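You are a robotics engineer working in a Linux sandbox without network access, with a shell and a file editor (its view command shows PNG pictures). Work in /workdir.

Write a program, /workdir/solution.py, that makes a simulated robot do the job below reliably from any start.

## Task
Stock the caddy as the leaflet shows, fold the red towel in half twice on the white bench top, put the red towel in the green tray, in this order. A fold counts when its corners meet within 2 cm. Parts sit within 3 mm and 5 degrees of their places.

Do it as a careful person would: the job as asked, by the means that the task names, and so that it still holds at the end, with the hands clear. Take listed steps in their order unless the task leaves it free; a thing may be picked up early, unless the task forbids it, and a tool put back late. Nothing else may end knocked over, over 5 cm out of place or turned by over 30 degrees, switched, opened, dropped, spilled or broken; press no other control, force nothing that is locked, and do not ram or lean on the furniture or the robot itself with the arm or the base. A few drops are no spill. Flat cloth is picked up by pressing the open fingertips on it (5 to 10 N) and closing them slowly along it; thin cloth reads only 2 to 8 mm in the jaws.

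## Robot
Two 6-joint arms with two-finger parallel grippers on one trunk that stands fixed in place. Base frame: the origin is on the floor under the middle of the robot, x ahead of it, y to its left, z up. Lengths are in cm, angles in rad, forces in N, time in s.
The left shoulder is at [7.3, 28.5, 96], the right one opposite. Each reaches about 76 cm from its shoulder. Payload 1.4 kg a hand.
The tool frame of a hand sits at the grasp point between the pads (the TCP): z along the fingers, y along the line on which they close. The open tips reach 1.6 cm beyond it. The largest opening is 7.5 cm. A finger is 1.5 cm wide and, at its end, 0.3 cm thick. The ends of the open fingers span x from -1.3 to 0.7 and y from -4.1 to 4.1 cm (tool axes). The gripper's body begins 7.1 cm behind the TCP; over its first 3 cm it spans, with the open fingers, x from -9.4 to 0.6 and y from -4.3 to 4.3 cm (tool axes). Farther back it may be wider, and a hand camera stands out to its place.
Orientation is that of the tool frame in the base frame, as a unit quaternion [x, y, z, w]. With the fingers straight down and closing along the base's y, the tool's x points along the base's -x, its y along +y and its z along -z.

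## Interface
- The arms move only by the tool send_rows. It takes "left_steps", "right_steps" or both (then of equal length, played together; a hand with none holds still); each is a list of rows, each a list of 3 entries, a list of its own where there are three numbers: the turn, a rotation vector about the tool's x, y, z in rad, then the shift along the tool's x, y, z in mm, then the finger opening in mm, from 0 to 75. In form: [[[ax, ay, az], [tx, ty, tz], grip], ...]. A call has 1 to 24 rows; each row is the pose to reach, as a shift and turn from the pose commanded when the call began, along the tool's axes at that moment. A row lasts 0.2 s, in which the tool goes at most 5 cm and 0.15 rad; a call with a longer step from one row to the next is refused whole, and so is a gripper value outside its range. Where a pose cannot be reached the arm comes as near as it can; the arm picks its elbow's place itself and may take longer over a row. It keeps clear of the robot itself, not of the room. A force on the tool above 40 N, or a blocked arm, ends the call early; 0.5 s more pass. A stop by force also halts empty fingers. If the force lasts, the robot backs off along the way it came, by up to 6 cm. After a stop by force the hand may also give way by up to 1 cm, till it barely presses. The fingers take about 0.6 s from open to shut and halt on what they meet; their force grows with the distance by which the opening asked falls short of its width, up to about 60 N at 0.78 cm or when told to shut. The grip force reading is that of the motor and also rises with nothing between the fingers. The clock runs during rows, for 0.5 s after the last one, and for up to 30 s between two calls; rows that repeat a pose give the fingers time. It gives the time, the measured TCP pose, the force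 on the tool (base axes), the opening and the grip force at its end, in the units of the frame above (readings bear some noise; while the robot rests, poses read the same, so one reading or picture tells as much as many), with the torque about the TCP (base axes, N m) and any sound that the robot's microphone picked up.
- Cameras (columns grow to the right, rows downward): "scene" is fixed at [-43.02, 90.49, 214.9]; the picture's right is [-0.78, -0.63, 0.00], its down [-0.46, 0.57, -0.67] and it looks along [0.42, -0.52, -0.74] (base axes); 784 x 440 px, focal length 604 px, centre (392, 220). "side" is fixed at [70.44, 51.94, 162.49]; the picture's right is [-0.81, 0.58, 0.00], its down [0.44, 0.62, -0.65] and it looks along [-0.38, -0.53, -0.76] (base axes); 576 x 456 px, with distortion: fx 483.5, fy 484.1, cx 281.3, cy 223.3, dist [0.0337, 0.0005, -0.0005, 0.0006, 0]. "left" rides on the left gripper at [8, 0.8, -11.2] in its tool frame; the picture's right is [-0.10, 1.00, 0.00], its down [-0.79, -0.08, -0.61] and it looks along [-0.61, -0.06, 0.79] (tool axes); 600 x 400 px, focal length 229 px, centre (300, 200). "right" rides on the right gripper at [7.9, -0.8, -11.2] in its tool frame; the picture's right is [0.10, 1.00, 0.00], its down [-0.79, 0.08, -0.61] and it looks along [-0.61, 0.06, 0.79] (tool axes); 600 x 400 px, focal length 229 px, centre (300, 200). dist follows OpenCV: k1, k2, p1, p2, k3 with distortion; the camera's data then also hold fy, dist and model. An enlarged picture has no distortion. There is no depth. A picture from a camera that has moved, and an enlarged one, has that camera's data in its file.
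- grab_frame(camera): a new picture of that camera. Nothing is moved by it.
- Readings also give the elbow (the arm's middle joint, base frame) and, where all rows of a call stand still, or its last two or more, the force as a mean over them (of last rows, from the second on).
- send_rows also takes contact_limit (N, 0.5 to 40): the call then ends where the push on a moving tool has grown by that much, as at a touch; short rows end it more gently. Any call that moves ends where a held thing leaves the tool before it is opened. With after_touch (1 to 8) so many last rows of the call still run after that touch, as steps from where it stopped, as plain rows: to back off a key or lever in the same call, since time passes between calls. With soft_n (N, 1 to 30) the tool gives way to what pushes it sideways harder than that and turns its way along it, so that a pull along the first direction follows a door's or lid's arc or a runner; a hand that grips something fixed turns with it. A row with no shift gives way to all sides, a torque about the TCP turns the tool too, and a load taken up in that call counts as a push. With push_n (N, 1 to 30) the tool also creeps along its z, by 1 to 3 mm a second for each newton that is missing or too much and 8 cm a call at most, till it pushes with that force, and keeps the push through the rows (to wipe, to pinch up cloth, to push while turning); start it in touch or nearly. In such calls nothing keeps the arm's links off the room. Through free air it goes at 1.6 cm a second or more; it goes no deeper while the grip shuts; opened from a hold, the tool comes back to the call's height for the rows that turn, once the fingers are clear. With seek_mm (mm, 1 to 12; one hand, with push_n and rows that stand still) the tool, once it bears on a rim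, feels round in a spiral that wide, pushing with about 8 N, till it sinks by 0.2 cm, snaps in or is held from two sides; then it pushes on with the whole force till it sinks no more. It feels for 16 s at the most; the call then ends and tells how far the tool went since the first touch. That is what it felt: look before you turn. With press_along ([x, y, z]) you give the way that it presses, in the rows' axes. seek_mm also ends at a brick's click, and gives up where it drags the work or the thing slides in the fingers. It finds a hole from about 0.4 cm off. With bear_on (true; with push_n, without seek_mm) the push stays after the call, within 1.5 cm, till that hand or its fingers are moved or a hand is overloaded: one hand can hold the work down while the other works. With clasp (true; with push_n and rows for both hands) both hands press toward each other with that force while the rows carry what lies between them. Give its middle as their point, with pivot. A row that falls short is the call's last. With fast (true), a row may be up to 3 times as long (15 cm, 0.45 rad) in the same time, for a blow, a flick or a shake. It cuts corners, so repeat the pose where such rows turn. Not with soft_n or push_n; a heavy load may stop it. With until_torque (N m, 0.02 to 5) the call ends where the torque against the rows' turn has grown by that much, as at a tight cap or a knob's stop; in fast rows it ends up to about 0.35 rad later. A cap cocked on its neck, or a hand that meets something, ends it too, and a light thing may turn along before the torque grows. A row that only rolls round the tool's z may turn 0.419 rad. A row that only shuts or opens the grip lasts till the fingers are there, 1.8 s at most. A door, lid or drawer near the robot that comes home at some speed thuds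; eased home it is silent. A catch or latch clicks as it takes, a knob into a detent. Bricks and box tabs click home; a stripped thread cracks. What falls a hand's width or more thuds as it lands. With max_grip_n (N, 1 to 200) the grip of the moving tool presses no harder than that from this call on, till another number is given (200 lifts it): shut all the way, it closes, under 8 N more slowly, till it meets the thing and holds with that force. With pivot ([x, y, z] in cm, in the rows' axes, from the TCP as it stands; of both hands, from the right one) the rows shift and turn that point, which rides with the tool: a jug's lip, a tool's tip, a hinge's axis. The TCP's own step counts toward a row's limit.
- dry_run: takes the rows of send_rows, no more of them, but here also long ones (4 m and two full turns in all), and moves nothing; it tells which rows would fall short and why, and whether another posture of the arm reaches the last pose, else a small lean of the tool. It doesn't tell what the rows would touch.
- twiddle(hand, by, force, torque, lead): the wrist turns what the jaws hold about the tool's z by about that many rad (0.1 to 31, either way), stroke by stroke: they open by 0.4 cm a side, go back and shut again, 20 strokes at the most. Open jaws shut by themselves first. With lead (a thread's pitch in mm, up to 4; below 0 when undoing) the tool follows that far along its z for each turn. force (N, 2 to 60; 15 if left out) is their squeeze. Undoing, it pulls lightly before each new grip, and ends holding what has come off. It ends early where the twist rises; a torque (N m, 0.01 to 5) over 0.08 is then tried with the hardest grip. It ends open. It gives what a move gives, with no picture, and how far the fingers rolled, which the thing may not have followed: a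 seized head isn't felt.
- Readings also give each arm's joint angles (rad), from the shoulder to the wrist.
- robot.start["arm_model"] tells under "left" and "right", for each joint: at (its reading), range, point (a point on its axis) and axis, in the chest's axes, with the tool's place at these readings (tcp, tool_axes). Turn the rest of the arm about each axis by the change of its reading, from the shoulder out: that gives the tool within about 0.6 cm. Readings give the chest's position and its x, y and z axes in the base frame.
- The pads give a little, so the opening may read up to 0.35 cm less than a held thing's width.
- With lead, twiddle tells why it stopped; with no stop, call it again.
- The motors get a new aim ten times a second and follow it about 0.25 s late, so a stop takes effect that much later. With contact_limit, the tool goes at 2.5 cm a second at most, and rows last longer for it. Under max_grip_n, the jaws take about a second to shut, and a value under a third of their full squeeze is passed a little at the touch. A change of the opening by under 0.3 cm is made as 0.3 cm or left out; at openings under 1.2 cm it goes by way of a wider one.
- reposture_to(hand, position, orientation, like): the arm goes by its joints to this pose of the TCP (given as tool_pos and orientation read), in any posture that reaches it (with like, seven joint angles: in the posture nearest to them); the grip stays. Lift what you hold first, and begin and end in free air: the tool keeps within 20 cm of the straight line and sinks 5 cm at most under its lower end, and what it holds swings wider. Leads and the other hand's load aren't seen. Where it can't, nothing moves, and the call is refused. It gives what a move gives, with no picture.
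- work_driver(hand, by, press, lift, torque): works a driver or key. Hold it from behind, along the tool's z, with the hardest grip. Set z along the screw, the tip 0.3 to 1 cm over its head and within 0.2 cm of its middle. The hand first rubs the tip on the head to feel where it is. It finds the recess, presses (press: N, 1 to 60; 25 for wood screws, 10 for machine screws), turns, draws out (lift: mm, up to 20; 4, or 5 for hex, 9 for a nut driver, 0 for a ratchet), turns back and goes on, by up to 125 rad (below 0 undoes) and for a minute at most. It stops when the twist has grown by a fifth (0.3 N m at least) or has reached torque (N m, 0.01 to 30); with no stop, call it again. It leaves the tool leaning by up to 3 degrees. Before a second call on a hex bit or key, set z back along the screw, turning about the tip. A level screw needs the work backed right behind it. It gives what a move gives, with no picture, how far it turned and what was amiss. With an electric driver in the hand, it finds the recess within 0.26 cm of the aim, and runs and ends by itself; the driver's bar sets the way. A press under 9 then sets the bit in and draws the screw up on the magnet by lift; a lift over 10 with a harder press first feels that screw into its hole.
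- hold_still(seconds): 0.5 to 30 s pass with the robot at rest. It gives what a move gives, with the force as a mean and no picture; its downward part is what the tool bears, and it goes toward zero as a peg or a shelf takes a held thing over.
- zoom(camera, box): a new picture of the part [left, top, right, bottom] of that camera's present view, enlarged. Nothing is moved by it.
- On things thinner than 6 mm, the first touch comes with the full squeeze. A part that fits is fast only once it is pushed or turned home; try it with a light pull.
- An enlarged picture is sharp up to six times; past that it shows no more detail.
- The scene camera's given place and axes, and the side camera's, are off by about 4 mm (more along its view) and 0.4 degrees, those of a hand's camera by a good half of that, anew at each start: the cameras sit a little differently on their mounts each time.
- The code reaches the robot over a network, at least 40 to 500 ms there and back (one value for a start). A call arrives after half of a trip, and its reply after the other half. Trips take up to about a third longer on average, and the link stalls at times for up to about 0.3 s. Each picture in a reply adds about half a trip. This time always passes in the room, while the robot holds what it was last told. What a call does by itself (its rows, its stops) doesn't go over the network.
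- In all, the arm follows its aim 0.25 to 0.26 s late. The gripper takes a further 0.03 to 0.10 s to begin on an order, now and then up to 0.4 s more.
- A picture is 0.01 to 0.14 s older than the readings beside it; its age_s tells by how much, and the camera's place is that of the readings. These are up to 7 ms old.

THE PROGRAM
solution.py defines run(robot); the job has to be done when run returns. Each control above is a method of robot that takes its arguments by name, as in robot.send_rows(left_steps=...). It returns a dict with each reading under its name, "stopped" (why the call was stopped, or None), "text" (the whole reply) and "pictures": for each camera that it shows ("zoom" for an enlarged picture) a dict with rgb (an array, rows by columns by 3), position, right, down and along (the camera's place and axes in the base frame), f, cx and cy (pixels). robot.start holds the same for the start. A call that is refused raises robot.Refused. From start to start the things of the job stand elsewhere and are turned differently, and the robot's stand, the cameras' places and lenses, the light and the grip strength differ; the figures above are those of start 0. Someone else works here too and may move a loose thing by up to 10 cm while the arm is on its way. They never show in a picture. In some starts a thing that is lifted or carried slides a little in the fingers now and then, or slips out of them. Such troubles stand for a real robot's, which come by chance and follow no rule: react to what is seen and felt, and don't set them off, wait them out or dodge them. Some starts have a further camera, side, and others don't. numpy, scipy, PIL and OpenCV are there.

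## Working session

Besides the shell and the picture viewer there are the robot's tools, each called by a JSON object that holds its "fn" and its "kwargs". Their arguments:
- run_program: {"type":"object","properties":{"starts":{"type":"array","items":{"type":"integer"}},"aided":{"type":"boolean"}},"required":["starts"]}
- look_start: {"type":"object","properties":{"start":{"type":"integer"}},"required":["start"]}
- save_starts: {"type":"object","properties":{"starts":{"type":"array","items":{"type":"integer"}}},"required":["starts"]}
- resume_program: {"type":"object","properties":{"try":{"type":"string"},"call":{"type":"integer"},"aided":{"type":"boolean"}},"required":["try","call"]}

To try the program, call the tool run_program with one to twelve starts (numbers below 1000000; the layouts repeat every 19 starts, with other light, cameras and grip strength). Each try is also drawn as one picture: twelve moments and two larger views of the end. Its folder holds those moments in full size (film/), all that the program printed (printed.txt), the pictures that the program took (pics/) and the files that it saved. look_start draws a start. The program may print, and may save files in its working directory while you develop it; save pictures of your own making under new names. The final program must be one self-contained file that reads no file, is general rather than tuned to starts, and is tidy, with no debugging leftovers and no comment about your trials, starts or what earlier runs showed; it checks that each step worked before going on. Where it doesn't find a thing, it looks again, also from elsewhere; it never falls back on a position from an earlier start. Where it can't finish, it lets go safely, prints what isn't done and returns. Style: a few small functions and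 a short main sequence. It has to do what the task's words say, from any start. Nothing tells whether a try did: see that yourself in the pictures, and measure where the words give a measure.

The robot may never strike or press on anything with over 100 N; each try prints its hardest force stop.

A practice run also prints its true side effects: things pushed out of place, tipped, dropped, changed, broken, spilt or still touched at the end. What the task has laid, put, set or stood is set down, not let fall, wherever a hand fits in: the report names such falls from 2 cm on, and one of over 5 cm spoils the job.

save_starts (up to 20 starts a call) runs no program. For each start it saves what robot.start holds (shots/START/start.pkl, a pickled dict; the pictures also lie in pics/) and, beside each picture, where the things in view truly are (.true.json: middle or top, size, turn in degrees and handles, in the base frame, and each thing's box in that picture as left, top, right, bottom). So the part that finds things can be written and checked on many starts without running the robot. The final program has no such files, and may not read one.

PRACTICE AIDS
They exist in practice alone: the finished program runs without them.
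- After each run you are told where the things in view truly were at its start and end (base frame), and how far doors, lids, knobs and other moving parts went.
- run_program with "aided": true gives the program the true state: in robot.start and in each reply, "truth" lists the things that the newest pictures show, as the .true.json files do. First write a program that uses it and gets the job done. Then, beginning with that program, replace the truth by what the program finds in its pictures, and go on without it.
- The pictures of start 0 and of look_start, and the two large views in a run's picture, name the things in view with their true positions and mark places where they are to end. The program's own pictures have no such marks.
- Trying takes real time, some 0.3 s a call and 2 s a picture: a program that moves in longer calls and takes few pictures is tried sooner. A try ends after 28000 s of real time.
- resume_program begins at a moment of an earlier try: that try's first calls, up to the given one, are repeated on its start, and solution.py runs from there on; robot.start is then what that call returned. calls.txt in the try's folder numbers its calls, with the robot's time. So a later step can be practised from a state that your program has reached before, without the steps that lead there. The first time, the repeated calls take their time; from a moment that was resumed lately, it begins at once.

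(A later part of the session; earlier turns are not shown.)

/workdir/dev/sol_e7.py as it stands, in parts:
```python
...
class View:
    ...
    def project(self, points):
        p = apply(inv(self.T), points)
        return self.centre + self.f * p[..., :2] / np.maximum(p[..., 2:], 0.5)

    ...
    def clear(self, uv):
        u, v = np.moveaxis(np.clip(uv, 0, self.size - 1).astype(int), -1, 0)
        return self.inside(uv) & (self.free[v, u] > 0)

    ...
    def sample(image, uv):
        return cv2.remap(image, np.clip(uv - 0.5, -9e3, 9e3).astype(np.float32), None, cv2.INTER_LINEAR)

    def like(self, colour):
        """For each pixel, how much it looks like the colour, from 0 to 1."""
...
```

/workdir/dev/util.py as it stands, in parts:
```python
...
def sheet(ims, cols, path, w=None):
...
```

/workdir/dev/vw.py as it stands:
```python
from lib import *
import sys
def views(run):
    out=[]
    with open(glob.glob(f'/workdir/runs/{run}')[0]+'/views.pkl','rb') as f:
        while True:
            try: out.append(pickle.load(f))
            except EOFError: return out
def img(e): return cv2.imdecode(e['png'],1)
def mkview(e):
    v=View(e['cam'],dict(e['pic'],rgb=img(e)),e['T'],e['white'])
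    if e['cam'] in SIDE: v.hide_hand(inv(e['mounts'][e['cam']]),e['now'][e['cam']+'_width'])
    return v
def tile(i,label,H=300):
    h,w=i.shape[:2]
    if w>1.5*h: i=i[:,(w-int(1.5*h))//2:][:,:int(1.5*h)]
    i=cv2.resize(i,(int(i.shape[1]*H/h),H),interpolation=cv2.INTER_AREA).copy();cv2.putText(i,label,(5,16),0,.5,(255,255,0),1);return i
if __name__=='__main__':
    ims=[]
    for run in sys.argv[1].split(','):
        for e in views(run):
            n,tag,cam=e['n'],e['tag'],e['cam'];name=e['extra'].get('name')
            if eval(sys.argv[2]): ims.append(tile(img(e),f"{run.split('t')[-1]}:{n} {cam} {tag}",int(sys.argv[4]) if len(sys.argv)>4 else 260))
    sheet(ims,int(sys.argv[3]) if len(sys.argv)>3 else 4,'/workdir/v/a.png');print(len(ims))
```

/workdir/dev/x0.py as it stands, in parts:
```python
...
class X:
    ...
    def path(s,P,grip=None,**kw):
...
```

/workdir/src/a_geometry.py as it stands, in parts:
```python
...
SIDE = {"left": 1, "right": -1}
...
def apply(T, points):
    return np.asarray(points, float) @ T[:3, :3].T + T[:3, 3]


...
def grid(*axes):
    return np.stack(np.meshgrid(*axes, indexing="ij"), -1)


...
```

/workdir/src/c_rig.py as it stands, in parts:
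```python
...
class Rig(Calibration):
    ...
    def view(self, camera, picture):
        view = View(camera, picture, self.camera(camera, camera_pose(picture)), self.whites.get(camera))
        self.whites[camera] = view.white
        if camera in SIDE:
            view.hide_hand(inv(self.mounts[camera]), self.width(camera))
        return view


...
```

```bash
cd /workdir && ls runs | tail -30 && cat dev/lib.py dev/util.py dev/mock.py && cd dev && python3 vw.py '013_start40,013_start47,013_start50' "tag=='start' and cam in ('left','right')" 2 400
```

```text
011_start3
011_start4
011_start6
011_start7
011_start8
011_start9
012_start19
012_start21
012_start22
012_start23
012_start25
012_start26
012_start27
012_start28
012_start31
012_start33
012_start34
012_start37
013_start38
013_start40
013_start41
013_start42
013_start44
013_start45
013_start46
013_start47
013_start50
013_start52
013_start53
013_start56
import glob
from util import load,truth,sheet,pic,pickle,Image,json
for _f in sorted(glob.glob('/workdir/src/[a-y]_*.py')): exec(compile(open(_f).read(),_f,'exec'))
np.set_printoptions(precision=2,suppress=True,linewidth=170)
def camT(c): return pose(c['position'],Rotation.from_matrix(np.stack([c['right'],c['down'],c['along']],1)).as_matrix())
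def bench_of(s): return np.array([t for t in truth(s) if t['name']=='white bench top'][0]['top'])
def draw(view,outline,T,k=1,im=None,col=(0,255,0)):
    if im is None: im=cv2.resize(view.rgb.astype(np.uint8),None,fx=k,fy=k,interpolation=cv2.INTER_CUBIC)
    for c,P,N in outline(apply(inv(T),view.T[:3,3])):
        for p in view.project(apply(T,P[:,0])): cv2.circle(im,tuple(np.clip(np.rint((p*k-.5)*8),-1e6,1e6).astype(int)),6,col if c else (255,255,255),-1,cv2.LINE_AA,3)
    return im
ORDER=['horn','lotion','spray','teal','grey','pink','green','blue','yellow']
def true_items(s):
    """true start places by colour name (union over the cameras' lists)"""
    best=max((truth(s,c) for c in ('scene','side','right','left')),key=lambda T:sum(t['name'].split()[-1] in('horn','bottle','can','block','stick') for t in T))
    T=[t for t in best if t['name'].split()[-1] in('horn','bottle','can','block','stick')]
    assert len(T)==9,s
    return {n:standing(t['centre'],t['yaw']+90) for n,t in zip(ORDER,T)}
def rd(r,h): return pose(r[h+'_tool_pos'],Rotation.from_quat(r[h+'_orientation']).as_matrix())
class FakeRobot:
    def __init__(s,start): s.start=start
def bounds(name,T,m=0): return hull(name,T,m,-m)
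import pickle, json, numpy as np, cv2
from PIL import Image
def load(s): return pickle.load(open(f'/workdir/shots/{s}/start.pkl','rb'))
def truth(s,c='scene'): return json.load(open(f'/workdir/shots/{s}/pics/000_{c}.true.json'))['things']
def sheet(ims, cols, path, w=None):
    H=max(i.shape[0] for i in ims); W=max(i.shape[1] for i in ims)
    rows=(len(ims)+cols-1)//cols
    o=np.zeros((rows*H,cols*W,3),np.uint8)
    for k,i in enumerate(ims):
        if i.ndim==2: i=np.dstack([i]*3)
        r,c=divmod(k,cols); o[r*H:r*H+i.shape[0],c*W:c*W+i.shape[1]]=i
    if w: o=cv2.resize(o,(w,int(o.shape[0]*w/o.shape[1])),interpolation=cv2.INTER_AREA)
    Image.fromarray(o).save(path)
def proj(c,P):
    d=np.asarray(P,float)-c['position'];z=d@c['along']
    x=d@c['right']/z;y=d@c['down']/z
    if 'dist' in c:
        k1,k2,p1,p2,k3=c['dist'];r=x*x+y*y;g=1+k1*r+k2*r*r+k3*r**3
        x,y=x*g+2*p1*x*y+p2*(r+2*x*x),y*g+p1*(r+2*y*y)+2*p2*x*y
    return np.stack([c['cx']+c['f']*x,c['cy']+c.get('fy',c['f'])*y],-1)
def rect(c,x0,x1,y0,y1,z,res):
    X,Y=np.meshgrid(np.arange(x1,x0,-res),np.arange(y1,y0,-res),indexing='ij')
    uv=proj(c,np.stack([X,Y,X*0+z],-1)).astype(np.float32)-.5
    return cv2.remap(c['rgb'],uv[...,0],uv[...,1],cv2.INTER_CUBIC)
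def pic(path):
    c={k:(np.array(v) if isinstance(v,list) else v) for k,v in json.load(open(path+'.json')).items()}
    c['rgb']=np.array(Image.open(path+'.png').convert('RGB'));return c
import sys,os,pickle,json,numpy as np
from scipy.spatial.transform import Rotation
from util import load,truth
G={};exec(compile(open('/workdir/solution.py').read(),'solution.py','exec'),G)
pose,inv,SIDE=G['pose'],np.linalg.inv,G['SIDE']
class Mock:
    class Refused(Exception): pass
    def __init__(s,k):
        s.start=load(k);s.start['truth']=truth(k,'side')+truth(k);s.r={a:b for a,b in s.start.items() if a!='pictures'};s.t=0
        s.T={h:pose(s.r[h+'_tool_pos'],Rotation.from_quat(s.r[h+'_orientation']).as_matrix()) for h in SIDE}
        s.m={h:inv(s.T[h])@G['camera_pose'](s.start['pictures'][h]) for h in SIDE}
    def send_rows(s,**k):
        for h in SIDE:
            if h+'_steps' in k:
                R=k[h+'_steps'];assert 1<=len(R)<=24;p=s.T[h];A=p
                for rv,t,g in R:
                    T=A@pose(np.array(t)/10,rv);d=G['twist'](inv(p)@T);p=T
                    assert np.linalg.norm(d[:3])<=.15 and np.linalg.norm(d[3:])<=5 and 0<=g<=75,(d,g)
                    q=G['joints'](h,T)
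                    if not((q>G['JOINT_LOW']-[0,.08,.2,.05,.1,.08]).all() and (q<G['JOINT_HIGH']+[0,.05,.2,.05,.1,.08]).all()): print('  !!limit',h,T[:3,3].round(1),q.round(2))
                s.T[h]=T;s.r[h+'_tool_pos']=T[:3,3].tolist();s.r[h+'_orientation']=Rotation.from_matrix(T[:3,:3]).as_quat().tolist();s.r[h+'_width']=g/10 or s.r.get('fakew',0);n=len(R)
        s.t+=.5+.2*n;s.r.update(t=s.t,stopped=None,text='');return dict(s.r)
    def pic(s,c):
        p=dict(s.start['pictures'][c])
        if c in SIDE: T=s.T[c]@s.m[c];p.update(position=T[:3,3],right=T[:3,0],down=T[:3,1],along=T[:3,2])
        return p
    def hold_still(s,seconds): return dict(s.r)
    def dry_run(s,**k): return dict(text='')
    def grab_frame(s,camera): return dict(pictures={camera:s.pic(camera)})
    def zoom(s,camera,box):
        h,w=s.start['pictures'][camera]['rgb'].shape[:2];assert 0<=box[0]<box[2]<=w and 0<=box[1]<box[3]<=h,box
        return dict(pictures={'zoom':s.pic(camera)})
import lib
def fake(k):
    it=lib.true_items(k)
    G['survey']=lambda rig,names:{n:it[n] for n in names}
    G['stands_near']=lambda view,name,T,span:T
    G['sight']=lambda rig,held,filled:held.measure(rig.look('right')) or True
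    G['is_seated']=lambda rig,name:G['rise'](rig,['right']) or True
    G['holds']=lambda rig:rig.opening['right']==0
    c0=G.setdefault('c0',G['corners']);B=lib.bench_of(k);x0=max(B[0]-33,27);y=B[1]
    def corners(rig):
        C=c0(rig);t=rig.tag;var=G['VAR'](k);rig.tw['lies_open']=.99
        xe=max(24,B[0]-34)-1;xB=max(B[0]-33,29.5)
        if t in('flat1','lift2'): return np.array([(xe,y+21.8,74),(xe+29,y+21.8,74),(xe+29,y-19.8,74),(xe,y-19.8,74)])
        x=xB+14.6;yc=y+2.5
        if t in('fold1 held','fold1','over3','pressed','dragged','fold1b','pinch3'): return np.array([(x,yc+20.8,74),(x,yc+20.8,74),(x,yc-20.8,74),(x,yc-20.8,74)])
        if t in('drag3','near3','fold2 held','fold2','over4','end'): return np.array([(x,y+-2,74)]*4)
        return C
    tk=G.setdefault('tk',G['take']);G['take']=lambda rig,name,things:(rig.robot.r.update(fakew=G['thickness'](name)),tk(rig,name,things))[1]
    G['corners']=corners;G['stock_caddy']=G['stock_caddy'] if len(sys.argv)>2 else lambda rig:None
    G['calibrate']=lambda rig:None
    G['find_caddy']=lambda rig:rig.reset('caddy',[*(lib.bench_of(k)[:2]+[-8.5,-37.5]),0])
os.makedirs('/tmp/mock',exist_ok=True);os.chdir('/tmp/mock')
for k in eval(sys.argv[1]):
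    print('=====',k);fake(k);G['run'](Mock(k));os.system('rm -f views.pkl; grep -v "^.[0-9 p]*. [a-z0-9 ]* w \\|F1\\|F2\\|END" log.txt|cut -c1-200; rm -f log.txt')
6
```

View /workdir/v/a.png

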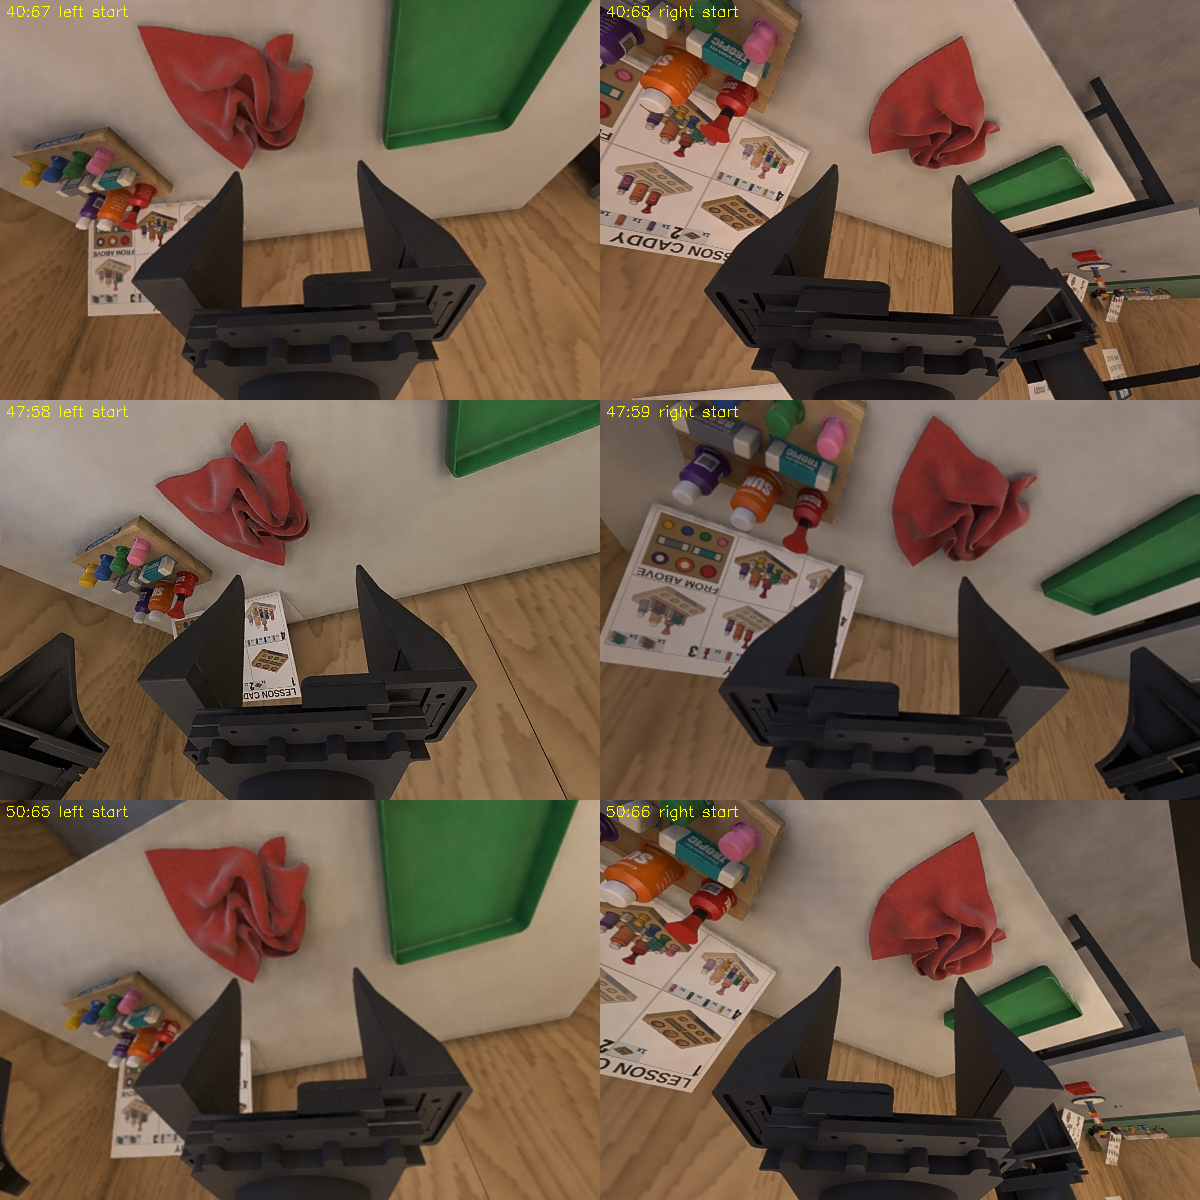

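```bash
cd /workdir/dev && cat > p1.py <<'EOF'
from vw import *
import collections
def runs(pat): return [os.path.basename(p) for p in sorted(glob.glob('/workdir/runs/'+pat)) if os.path.exists(p+'/views.pkl')]
import os
def groups(run,tag):
    out=[];last=-9
    for e in views(run):
        if e['tag']==tag and e['cam'] in SIDE:
            if e['n']-last>1: out.append([])
            out[-1].append(e);last=e['n']
    return out
def tcorners(e):
    t=[t for t in e['truth'] or [] if t['name']=='red towel']
    return (apply(e['extra']['off'],t[0]['own_corners']),t[0]) if t and 'off' in e['extra'] else (None,None)
if __name__=='__main__':
    for r in runs('0*'):
        c=collections.Counter(e['tag'] for e in views(r) if 'off' in e['extra'])
        if c: print(r,' '.join(f'{k}:{v}' for k,v in c.items() if k in('start','flat1','fold1','fold2','end','over')))
EOF
python3 p1.py
```

```text
005_start0 
005_start12 
005_start3 
005_start7 
005_start9 
006_start0 start:3 flat1:3 fold1:3 fold2:3 end:3
006_start1 start:3 flat1:3
006_start11 start:3 flat1:3 fold1:3 fold2:3 end:3
006_start12 start:3 flat1:3 fold1:3 fold2:3 end:3
006_start13 start:3 flat1:3 fold1:3 fold2:3 end:3
006_start14 start:3 flat1:3 fold1:3 fold2:3 end:3
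006_start15 start:3 flat1:3 fold1:3 fold2:3 end:3
006_start18 start:3 flat1:3 fold1:3 fold2:3 end:3
006_start2 start:3 flat1:3 fold1:3 fold2:3 end:3
006_start4 start:3 flat1:3 fold1:3 fold2:3 end:3
006_start7 start:3 flat1:3 fold1:3 fold2:3 end:3
006_start9 start:3 flat1:3 fold1:3 fold2:3 end:3
007_start0 start:2 flat1:4 fold1:2 end:3
007_start12 start:2 flat1:4 fold1:2 fold2:3 end:3
007_start14 start:2 flat1:2 fold1:2 fold2:3 end:3
007_start15 start:2 flat1:2 fold1:2 fold2:3 end:3
007_start18 start:2 flat1:2 fold1:2 fold2:3 end:3
007_start2 start:2 flat1:2 fold1:2 fold2:3 end:3
007_start3 start:2 flat1:2 fold1:2 end:3
007_start5 start:2 flat1:2 fold1:2 fold2:3 end:3
007_start6 start:2 flat1:2 fold1:2 fold2:3 end:3
007_start7 start:2 flat1:2 fold1:2 fold2:3 end:3
007_start8 start:2 flat1:4 fold1:2 fold2:3 end:3
007_start9 start:2 flat1:2 fold1:2 fold2:3 end:3
011_start0 start:3 flat1:3 fold1:3 fold2:3 end:2
011_start12 start:3 flat1:3 fold1:3 fold2:3 end:2
011_start14 start:3 flat1:3 fold1:3 fold2:3 end:2
011_start15 start:3 flat1:3 fold1:3 fold2:3 end:2
011_start18 start:3 flat1:3 fold1:3 fold2:3 end:2
011_start2 start:3 flat1:3 fold1:3 fold2:3 end:2
011_start3 start:3 flat1:3 fold1:3 fold2:3 end:2
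011_start4 start:3 flat1:3 fold1:3 fold2:3 end:2
011_start6 start:3 flat1:3 fold1:3 fold2:3 end:2
011_start7 start:3 flat1:3 fold1:3 fold2:3 end:2
011_start8 start:3 flat1:3 fold1:3 fold2:3 end:2
011_start9 start:3 flat1:3 fold1:3 fold2:3 end:2
012_start19 start:12 over:2 fold1:3 fold2:3 end:2
012_start21 start:3 over:2 flat1:9 fold1:3 fold2:3 end:2
012_start25 start:3
012_start26 start:3 over:2 flat1:9 fold1:3 fold2:3 end:2
012_start27 start:3 over:2 flat1:3 fold1:3 fold2:3 end:2
012_start28 start:9 over:2 flat1:3
012_start31 start:3 over:2 flat1:3 fold1:3 fold2:3 end:2
012_start34 start:3 over:2 flat1:9 fold1:3 fold2:3 end:2
013_start38 start:2 over:2 flat1:4 fold1:3 fold2:2 end:2
013_start40 start:2 over:2 flat1:6 fold1:3 fold2:2 end:2
013_start41 start:2 over:2 flat1:2 fold1:3 fold2:2 end:2
013_start42 start:2 over:2 flat1:2 fold1:3 fold2:2 end:2
013_start44 start:2 over:2 flat1:2 fold1:3 fold2:2 end:2
013_start45 start:2 over:2 flat1:4 fold1:3 fold2:2 end:2
013_start46 start:2 over:2 flat1:2 fold1:3 fold2:2 end:2
013_start47 start:2 over:2 flat1:2 fold1:3 fold2:2 end:2
013_start50 start:2 over:2 flat1:2 fold1:3 fold2:2 end:2
013_start52 start:2 over:2 flat1:2 fold1:3 fold2:2 end:2
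013_start53 start:2 over:2 flat1:4 fold1:3 fold2:2 end:2
013_start56 start:8 over:2 fold1:3 fold2:2
```

```bash
cd /workdir/dev && cat > p2.py <<'EOF'
from p1 import *
def top(view,x0,x1,y0,y1,z,cell,what=None):
    P=grid(np.arange(x1,x0,-cell),np.arange(y1,y0,-cell),[z])[:,:,0];uv=view.project(P)
    return view.sample(view.rgb if what is None else what,uv),view.clear(uv)
if __name__=='__main__':
    ims=[]
    for r in runs(sys.argv[1]):
        G=groups(r,sys.argv[2])
        if not G: continue
        g=G[0];C,t=tcorners(g[1] if len(g)>1 else g[0])
        if C is None: continue
        m=apply(g[0]['extra']['off'],t['centre']);cell=.15;S=20
        for e in g[:2][:int(sys.argv[3])]:
            v=mkview(e);im,ok=top(v,m[0]-S,m[0]+S,m[1]-S,m[1]+S,74.2,cell);im=(im*(.5+.5*ok[...,None])).astype(np.uint8)
            L,_=top(v,m[0]-S,m[0]+S,m[1]-S,m[1]+S,74.2,cell,v.like('towel'))
            cs,_=cv2.findContours((L>.4).astype(np.uint8),cv2.RETR_LIST,cv2.CHAIN_APPROX_NONE);cv2.drawContours(im,cs,-1,(0,255,255),1)
            for k,c in enumerate(C):
                p=(int((m[1]+S-c[1])/cell),int((m[0]+S-c[0])/cell));cv2.circle(im,p,2,(255,255,0),-1);cv2.putText(im,'%d %.1f'%(k,c[2]-74),(p[0]+3,p[1]),0,.4,(0,0,255))
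            cv2.putText(im,r[-7:]+e['cam'],(2,12),0,.45,(255,255,255));ims.append(im)
    sheet(ims,6,'/workdir/v/a.png')
EOF
python3 p2.py '013*' start 2
```

```text
(no output)
```

View /workdir/v/a.png

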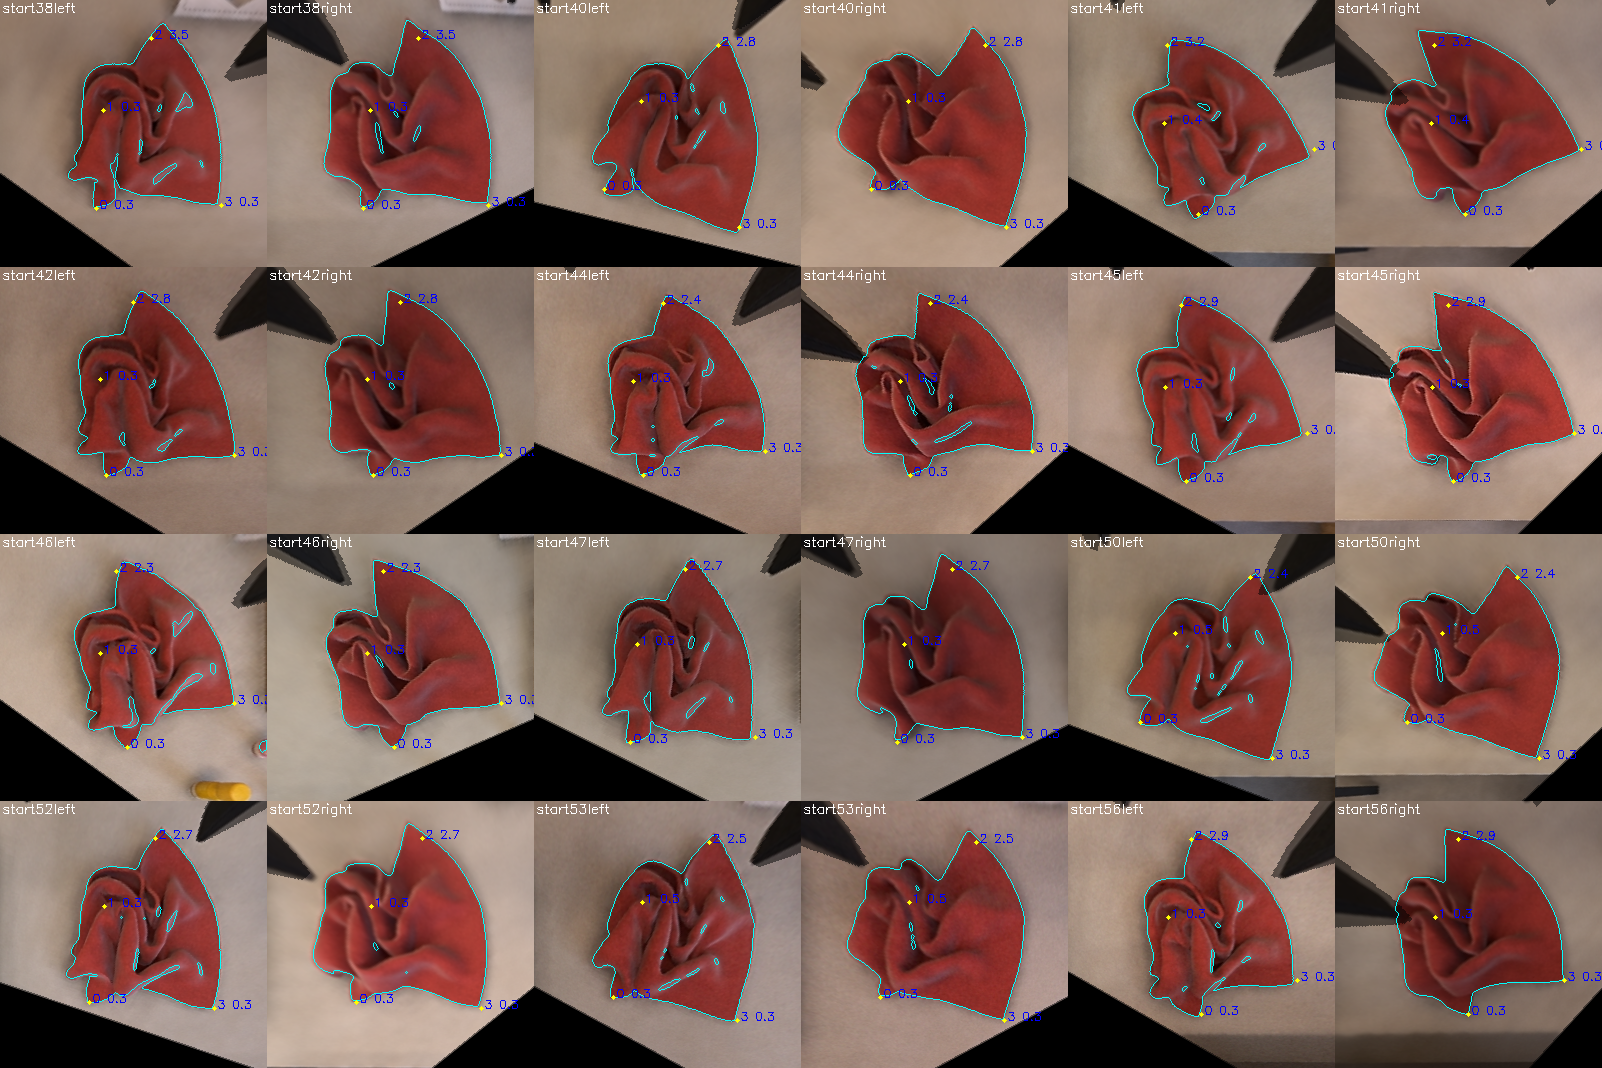

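```bash
cd /workdir/dev && sed -i 's/cell=.15;S=20/cell=float(sys.argv[4]);S=float(sys.argv[5])/; s/sheet(ims,6,/sheet(ims,int(sys.argv[6]),/' p2.py && python3 p2.py '013*' flat1 1 .15 26 4 && cp ../v/a.png ../v/b.png && python3 vw.py 013_start38,013_start40,013_start45,013_start53,013_start41,013_start47,013_start50,013_start52 "tag=='hang1'" 4 300; grep -h "hang1\|flat1" ../runs/013_start{38,45,53,41,47}/log.txt | cut -c1-190
```

```text
13
[440 791 p65] hang1 w 0.43 0.49 34.2 14.8 105.5 | 36.5 17.7 85.6 | 39.3 -20.4 80.0 | 33.9 -22.4 104.9 0.16 109.8 tips [ 35.   14.2 105.3] [ 34.9 -21.7 105.1]
[466 880 p67] flat1 w 7.48 7.51 23.8 16.1 74.3 | 49.4 19.0 74.7 | 54.3 -22.3 74.3 | 25.1 -23.6 74.3 0.92 76.7 tips
[495 960 p68] hang1 w 0.51 0.24 33.6 16.1 106.0 | 39.9 17.2 81.7 | 41.3 -23.3 80.7 | 34.5 -22.6 105.3 0.18 107.3 tips [ 35.   15.1 105.3] [ 35.  -22.5 105.2]
[517 1019 p70] flat1 w 7.51 7.51 23.9 16.4 74.8 | 52.5 17.9 74.6 | 54.3 -23.8 74.3 | 25.3 -23.7 74.3 0.97 75.3 tips
[344 630 p63] hang1 w 0.61 0.4 35.2 23.6 104.8 | 35.1 25.3 86.0 | 39.7 -10.0 80.3 | 33.9 -13.0 104.8 0.21 109.3 tips [ 34.9  23.8 105.1] [ 34.7 -12.4 105. ]
[374 730 p65] flat1 w 7.49 7.49 24.5 24.7 74.3 | 49.1 28.6 74.8 | 53.2 -12.8 74.3 | 24.6 -14.6 74.3 0.93 76.9 tips
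[397 808 p66] hang1 w 0.4 0.4 34.2 24.8 105.3 | 34.6 27.5 86.1 | 38.5 -10.3 79.6 | 33.8 -13.5 104.7 0.17 108.9 tips [ 34.9  24.2 105.3] [ 34.8 -12.7 105.1]
[412 855 p68] flat1 w 7.49 7.45 24.1 25.7 74.3 | 50.1 29.0 74.8 | 52.7 -12.6 74.3 | 23.9 -13.3 74.3 0.92 76.9 tips
[377 600 p63] hang1 w 0.55 0.43 41.2 15.0 106.5 | 42.3 16.8 83.9 | 45.5 -21.6 80.1 | 40.8 -22.4 105.2 0.2 108.8 tips [ 42.1  13.9 105.5] [ 41.9 -21.6 105.4]
[391 639 p65] flat1 w 7.49 7.49 30.5 16.0 74.6 | 54.1 16.8 74.8 | 58.4 -23.3 74.3 | 29.9 -23.8 74.3 0.9 77.0 tips
[412 700 p66] hang1 w 0.35 0.31 40.8 15.5 106.0 | 44.6 17.0 83.1 | 41.1 -23.3 80.4 | 40.9 -22.6 105.4 0.22 107.6 tips [ 42.   14.3 105.4] [ 41.9 -21.9 105.4]
[427 747 p68] flat1 w 7.49 7.45 30.3 15.9 75.2 | 58.5 17.4 74.9 | 57.9 -24.2 74.3 | 29.3 -22.8 74.2 0.92 75.9 tips
[566 1019 p84] hang1 w 0.38 0.31 36.1 20.8 106.0 | 40.0 25.1 84.3 | 40.4 -14.7 79.3 | 35.9 -18.8 105.4 0.14 108.7 tips [ 36.8  19.8 105.2] [ 36.9 -17.8 105.2]
[583 1066 p86] flat1 w 7.5 7.46 27.2 22.4 74.5 | 55.1 24.0 74.7 | 56.5 -17.7 74.3 | 26.9 -17.9 74.6 0.98 75.7 tips
[365 665 p63] hang1 w 0.46 0.03 40.7 24.8 105.8 | 41.7 27.6 85.9 | 43.6 -9.1 77.6 | 40.3 -13.8 105.7 0.15 109.9 tips [ 41.5  24.2 105.5] [ 41.6 -12.7 105.5]
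[381 722 p65] flat1 w 7.5 7.48 29.9 26.2 74.4 | 56.1 29.4 74.3 | 58.7 -12.4 74.3 | 29.5 -13.6 74.8 0.95 77.0 tips
```

View /workdir/v/b.png

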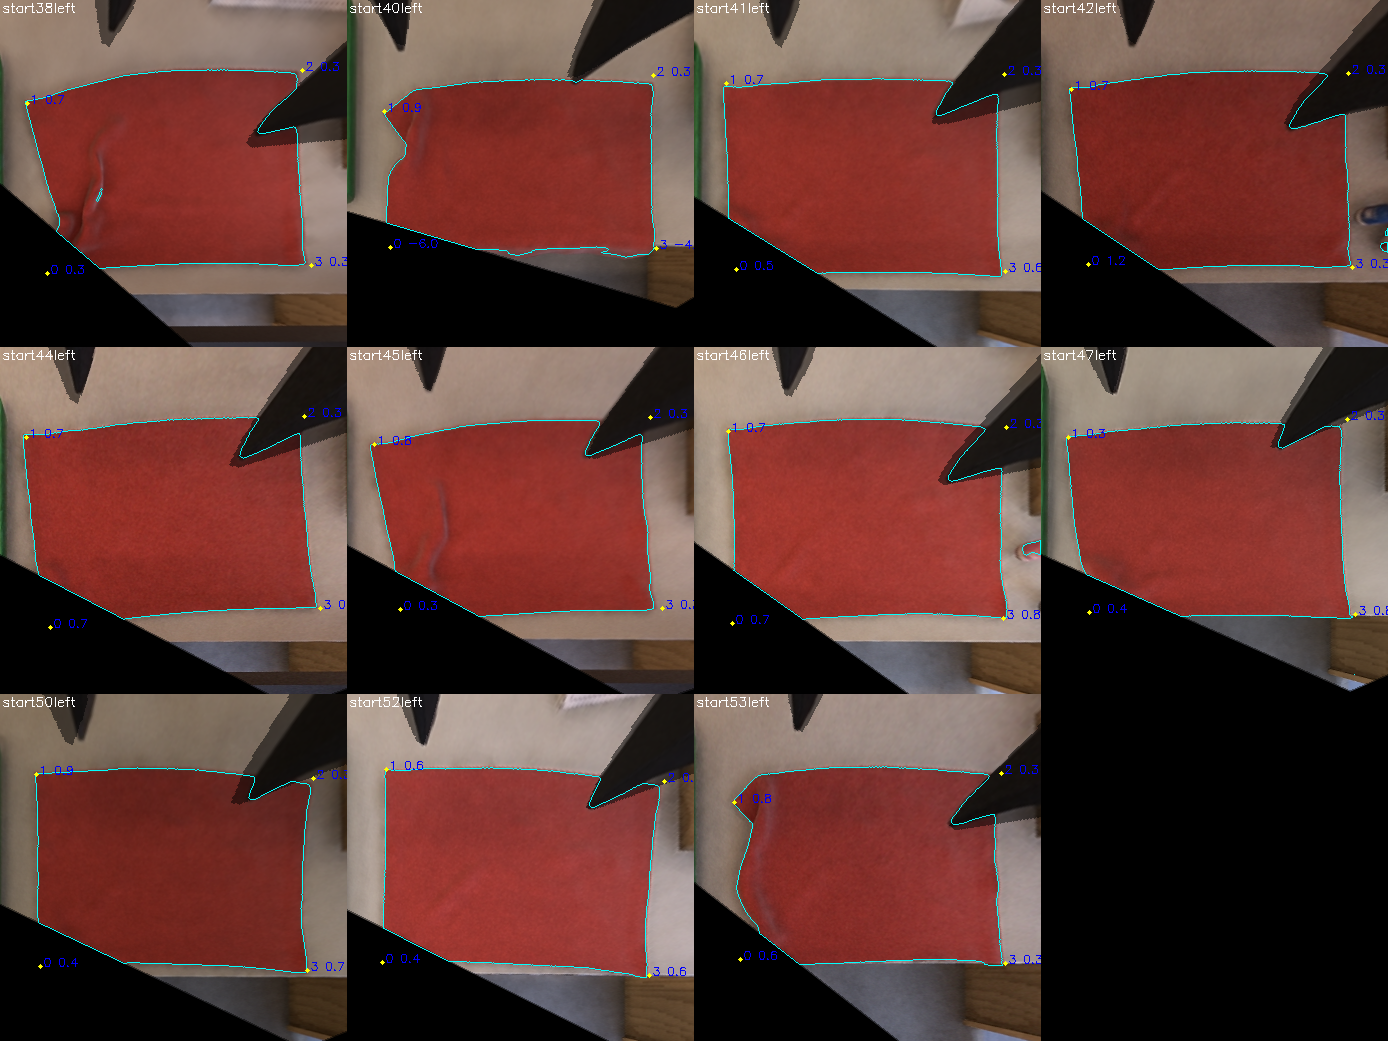

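View /workdir/v/a.png

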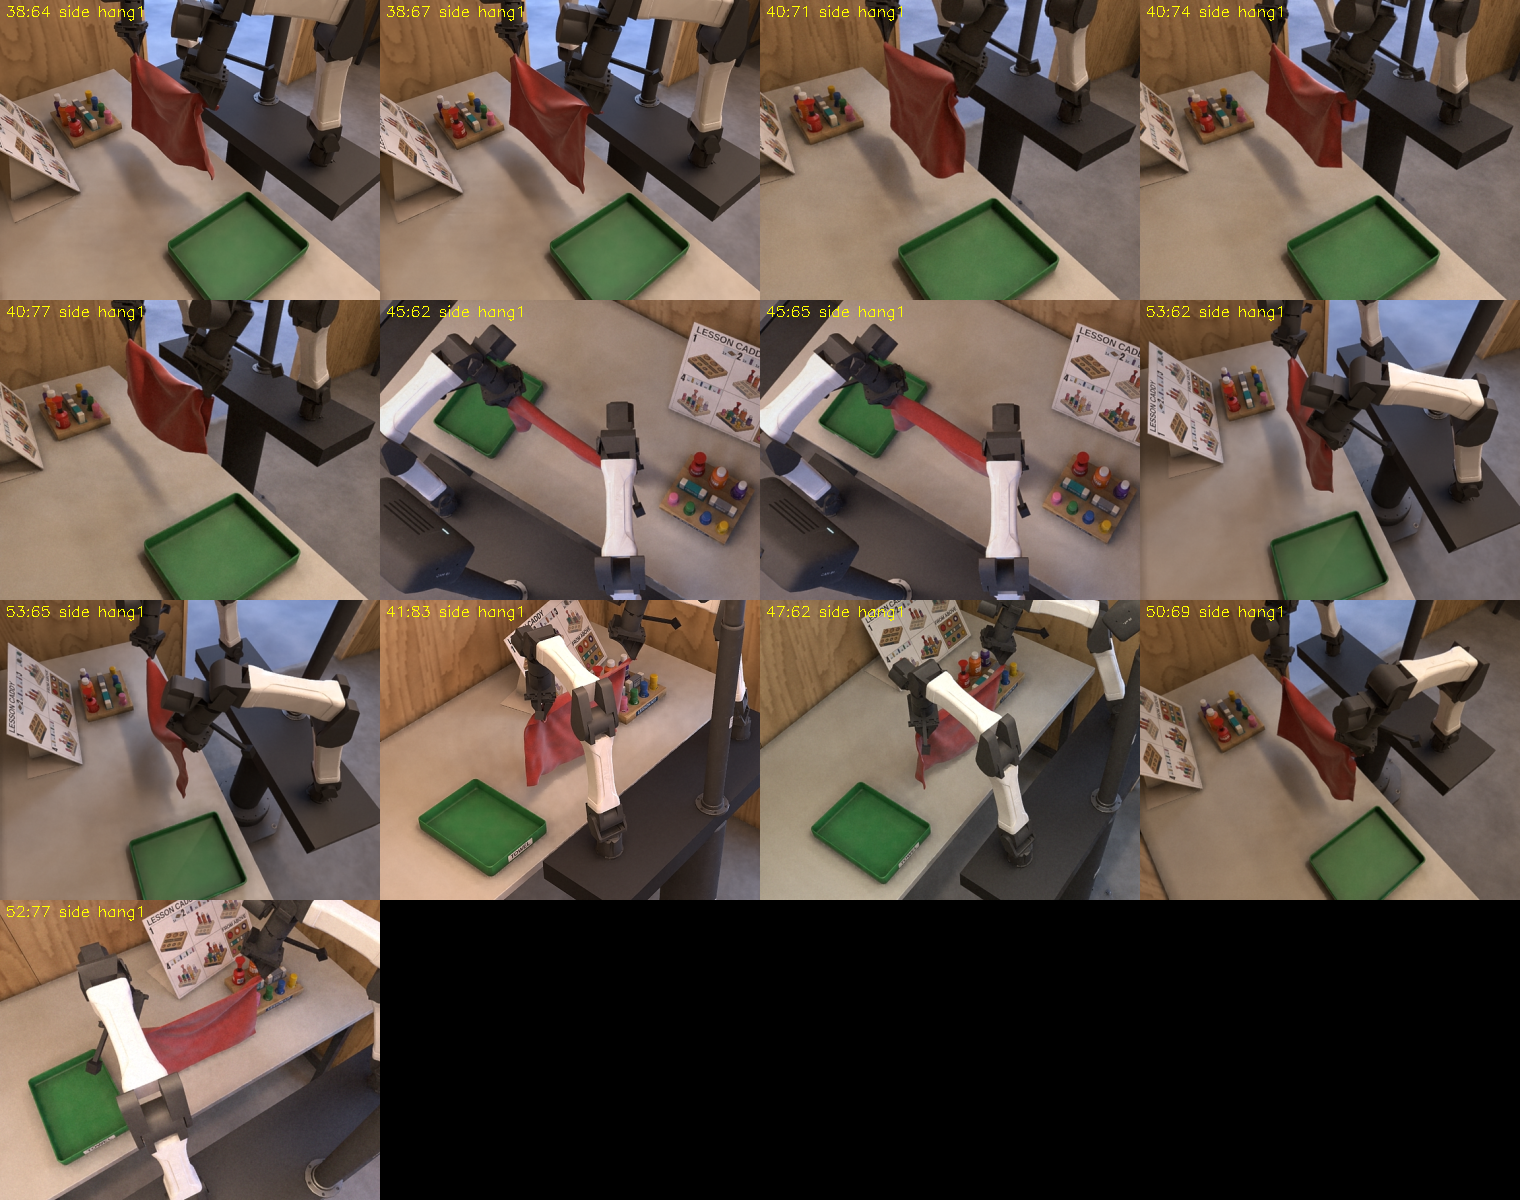

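```bash
cd /workdir/runs && for d in 013_*; do echo $d $(grep -h "layout" $d/log.txt | sed 's/.*slack/slack/' | cut -c1-120); grep -h " F1 \| F2 \| END " $d/log.txt | cut -d']' -f2- | cut -c1-150; done
```

```text
013_start38 slack': 0.5, 'sh': 0.4, 'drag': 0, 'off': 5, 'g': (4.2, -0.9, 0, 0), 'le': 30, 't': (5.5, 7, 1, 1, 12)} [ 0.88 -0.05]
 F1 [0.3 0.  0.8] [1.  0.1 0.1]
 F2 1.8 (-0.4 -0.4 0.3) (-0.0 -0.4 0.9) (0.6 1.1 1.7) (-0.1 -0.4 2.1)
 END 2.1 (0.6 -0.8 0.7) (0.2 -0.1 1.3) (-1.0 0.6 1.7) (0.2 0.3 2.4) K [-11.9   6. ]
013_start40 slack': 2.0, 'sh': 0.4, 'drag': 0, 'off': 7.3, 'g': (5.8, 1, 1, 6), 'le': 30, 't': (5.5, 7, 1, 1, 12)} [-0.23 0.19]
 F1 [-0.6  0.5  1.1] [0.7 0.3 0.3]
 F2 3.0 (-0.3 0.7 0.3) (-0.7 1.3 1.2) (0.7 -0.3 2.1) (0.2 -1.6 2.7)
 END 3.4 (-0.2 -0.7 0.7) (-1.3 -1.3 1.5) (0.2 1.2 1.9) (1.4 0.8 2.9) K [-10.06   6.01]
013_start41 slack': 0.5, 'sh': 0.4, 'drag': 0, 'off': 7.3, 'g': (4.2, -0.9, 0, 0), 'le': 30, 't': (5.5, 7, 1, 1, 12)} [0.22 0.12]
 F1 [-1.8 -0.4  1. ] [-1.7 -0.4  0.2]
 F2 17.0 (2.9 2.9 0.3) (1.2 2.7 0.9) (1.6 4.8 1.4) (-5.7 -10.5 2.7)
 END 17.4 (-2.7 3.3 0.7) (-3.2 1.2 1.2) (-4.8 1.6 1.4) (10.8 -6.0 3.4) K [-7.04  5.42]
013_start42 slack': 2.0, 'sh': 0.4, 'drag': 1.8, 'off': 7.3, 'g': (4.2, 1, 1, 6), 'le': 30, 't': (5.5, 7, 0.5, 0.5, 35)} [-0.35 -0.0
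 F1 [ 0.6 -0.1  0.9] [0.5 0.  0.4]
 F2 4.1 (-0.8 1.8 0.3) (-0.4 1.5 1.2) (0.7 -1.1 2.1) (0.5 -2.1 2.5)
 END 36.3 (8.5 -16.3 0.3) (9.7 -14.4 0.3) (-9.8 15.1 2.3) (-8.4 15.5 3.5) K [ 1.79 -8.34]
013_start44 slack': 0.5, 'sh': 0.4, 'drag': 1.8, 'off': 5, 'g': (5.8, 1, 1, 6), 'le': 30, 't': (5.5, 7, 0.5, 0.5, 35)} [ 0.16 -0.07]
 F1 [0.8 0.3 0.9] [0.7 0.3 0.2]
 F2 1.5 (-0.5 0.3 0.3) (0.2 0.5 1.1) (0.2 0.2 1.9) (0.0 -1.0 2.1)
 END 25.8 (3.5 -12.6 3.5) (1.8 -11.9 4.7) (-3.2 12.3 1.0) (-2.1 12.1 1.3) K [-5.83 -4.78]
013_start45 slack': 2.0, 'sh': 0.4, 'drag': 0, 'off': 5, 'g': (5.8, 1, 1, 6), 'le': 30, 't': (5.5, 7, 1, 1, 12)} [0.35 0.07]
 F1 [0.5 0.1 1. ] [0.9 0.3 0.2]
 F2 2.5 (-0.5 0.9 0.3) (0.1 0.9 1.3) (0.7 -0.2 2.0) (-0.3 -1.6 2.4)
 END 2.2 (-0.1 -0.7 0.7) (-1.0 -0.2 1.3) (-0.1 0.8 2.2) (1.2 0.2 2.4) K [-11.39   5.87]
013_start46 slack': 2.0, 'sh': 0.4, 'drag': 1.8, 'off': 5, 'g': (4.2, -0.9, 0, 0), 'le': 30, 't': (5.5, 7, 0.5, 0.5, 35)} [-0.75 0.
 F1 [ 0.4 -0.8  1. ] [-0.7 -0.6  0.2]
 F2 12.5 (0.7 2.3 0.3) (1.0 1.6 0.9) (1.8 3.7 1.2) (-3.4 -7.7 2.8)
 END 13.3 (-2.9 0.6 0.7) (-2.0 1.3 1.1) (-3.4 2.4 1.3) (8.2 -4.2 3.3) K [-6.58  6.33]
013_start47 slack': 0.5, 'sh': 0.4, 'drag': 1.0, 'off': 7.3, 'g': (5.8, 1, 1, 6), 'le': 30, 't': (5.5, 7, 0.5, 0.5, 35)} [ 0.17 -0.3
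 F1 [0.5 0.3 0.5] [0.5 0.3 0.3]
 F2 3.5 (-0.6 1.1 0.3) (-0.1 1.4 0.8) (0.5 -0.5 2.0) (0.1 -2.1 2.6)
 END 36.3 (9.8 -16.0 0.3) (8.8 -12.8 0.2) (-9.7 14.6 1.7) (-8.8 14.3 2.5) K [ 2.08 -7.57]
013_start50 slack': 2.0, 'sh': 0.4, 'drag': 1.0, 'off': 7.3, 'g': (4.2, -0.9, 0, 0), 'le': 30, 't': (5.5, 7, 0.5, 0.5, 35)} [-0.65 -
 F1 [ 0.8 -0.1  1.1] [0.7 0.2 0.3]
 F2 2.3 (-0.6 0.7 0.3) (0.1 0.7 1.2) (0.5 0.1 2.0) (-0.1 -1.5 2.5)
 END 36.4 (4.0 -16.8 0.3) (-0.7 -17.5 0.2) (6.3 18.2 1.0) (-9.6 16.1 0.7) K [ 4.92 -9.83]
013_start52 slack': 0.5, 'sh': 0.4, 'drag': 0, 'off': 5, 'g': (4.2, 1, 1, 6), 'le': 30, 't': (5.5, 7, 1, 1, 12)} [-0.07 -0.1 ]
 F1 [ 0.8 -0.4  0.8] [ 1.  -0.2  0.2]
 F2 4.0 (-0.3 1.7 0.4) (0.4 1.2 1.2) (0.7 -0.6 2.5) (-0.8 -2.3 2.6)
 END 3.8 (-1.3 -0.5 0.7) (-1.6 0.2 1.4) (0.9 1.1 2.6) (2.1 -0.8 2.8) K [-9.19  6.22]
013_start53 slack': 2.0, 'sh': 0.4, 'drag': 1.0, 'off': 5, 'g': (4.2, 1, 1, 6), 'le': 30, 't': (5.5, 7, 0.5, 0.5, 35)} [0.41 0.12]
 F1 [ 3.4 -0.6  0.1] [4.6 1.5 0. ]
 F2 28.1 (2.1 7.8 0.3) (4.9 7.5 0.3) (-7.4 -17.8 0.3) (0.4 2.4 5.6)
 END 28.2 (2.0 7.8 0.3) (4.9 7.6 0.3) (-7.3 -17.8 0.3) (0.5 2.4 5.6) K [ -0.67 -40.42]
013_start56 slack': 0.5, 'sh': 0.4, 'drag': 0, 'off': 7.3, 'g': (4.2, 1, 1, 6), 'le': 30, 't': (5.5, 7, 1, 1, 12)} [ 0.2 -0.15]
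 F1 [14.5  5.   0. ] [21.2 15.9  2.6]
 F2 32.9 (-8.9 -1.4 0.3) (15.6 14.4 0.6) (2.0 -15.5 0.3) (-8.7 2.4 1.1)
```

```bash
cd /workdir/dev && python3 vw.py 013_start40,013_start38,013_start47,013_start50,013_start52,013_start45,013_start41,013_start44,013_start42,013_start46 "tag=='fold2' and e['pic']['f']>400" 4 260
```

```text
10
```

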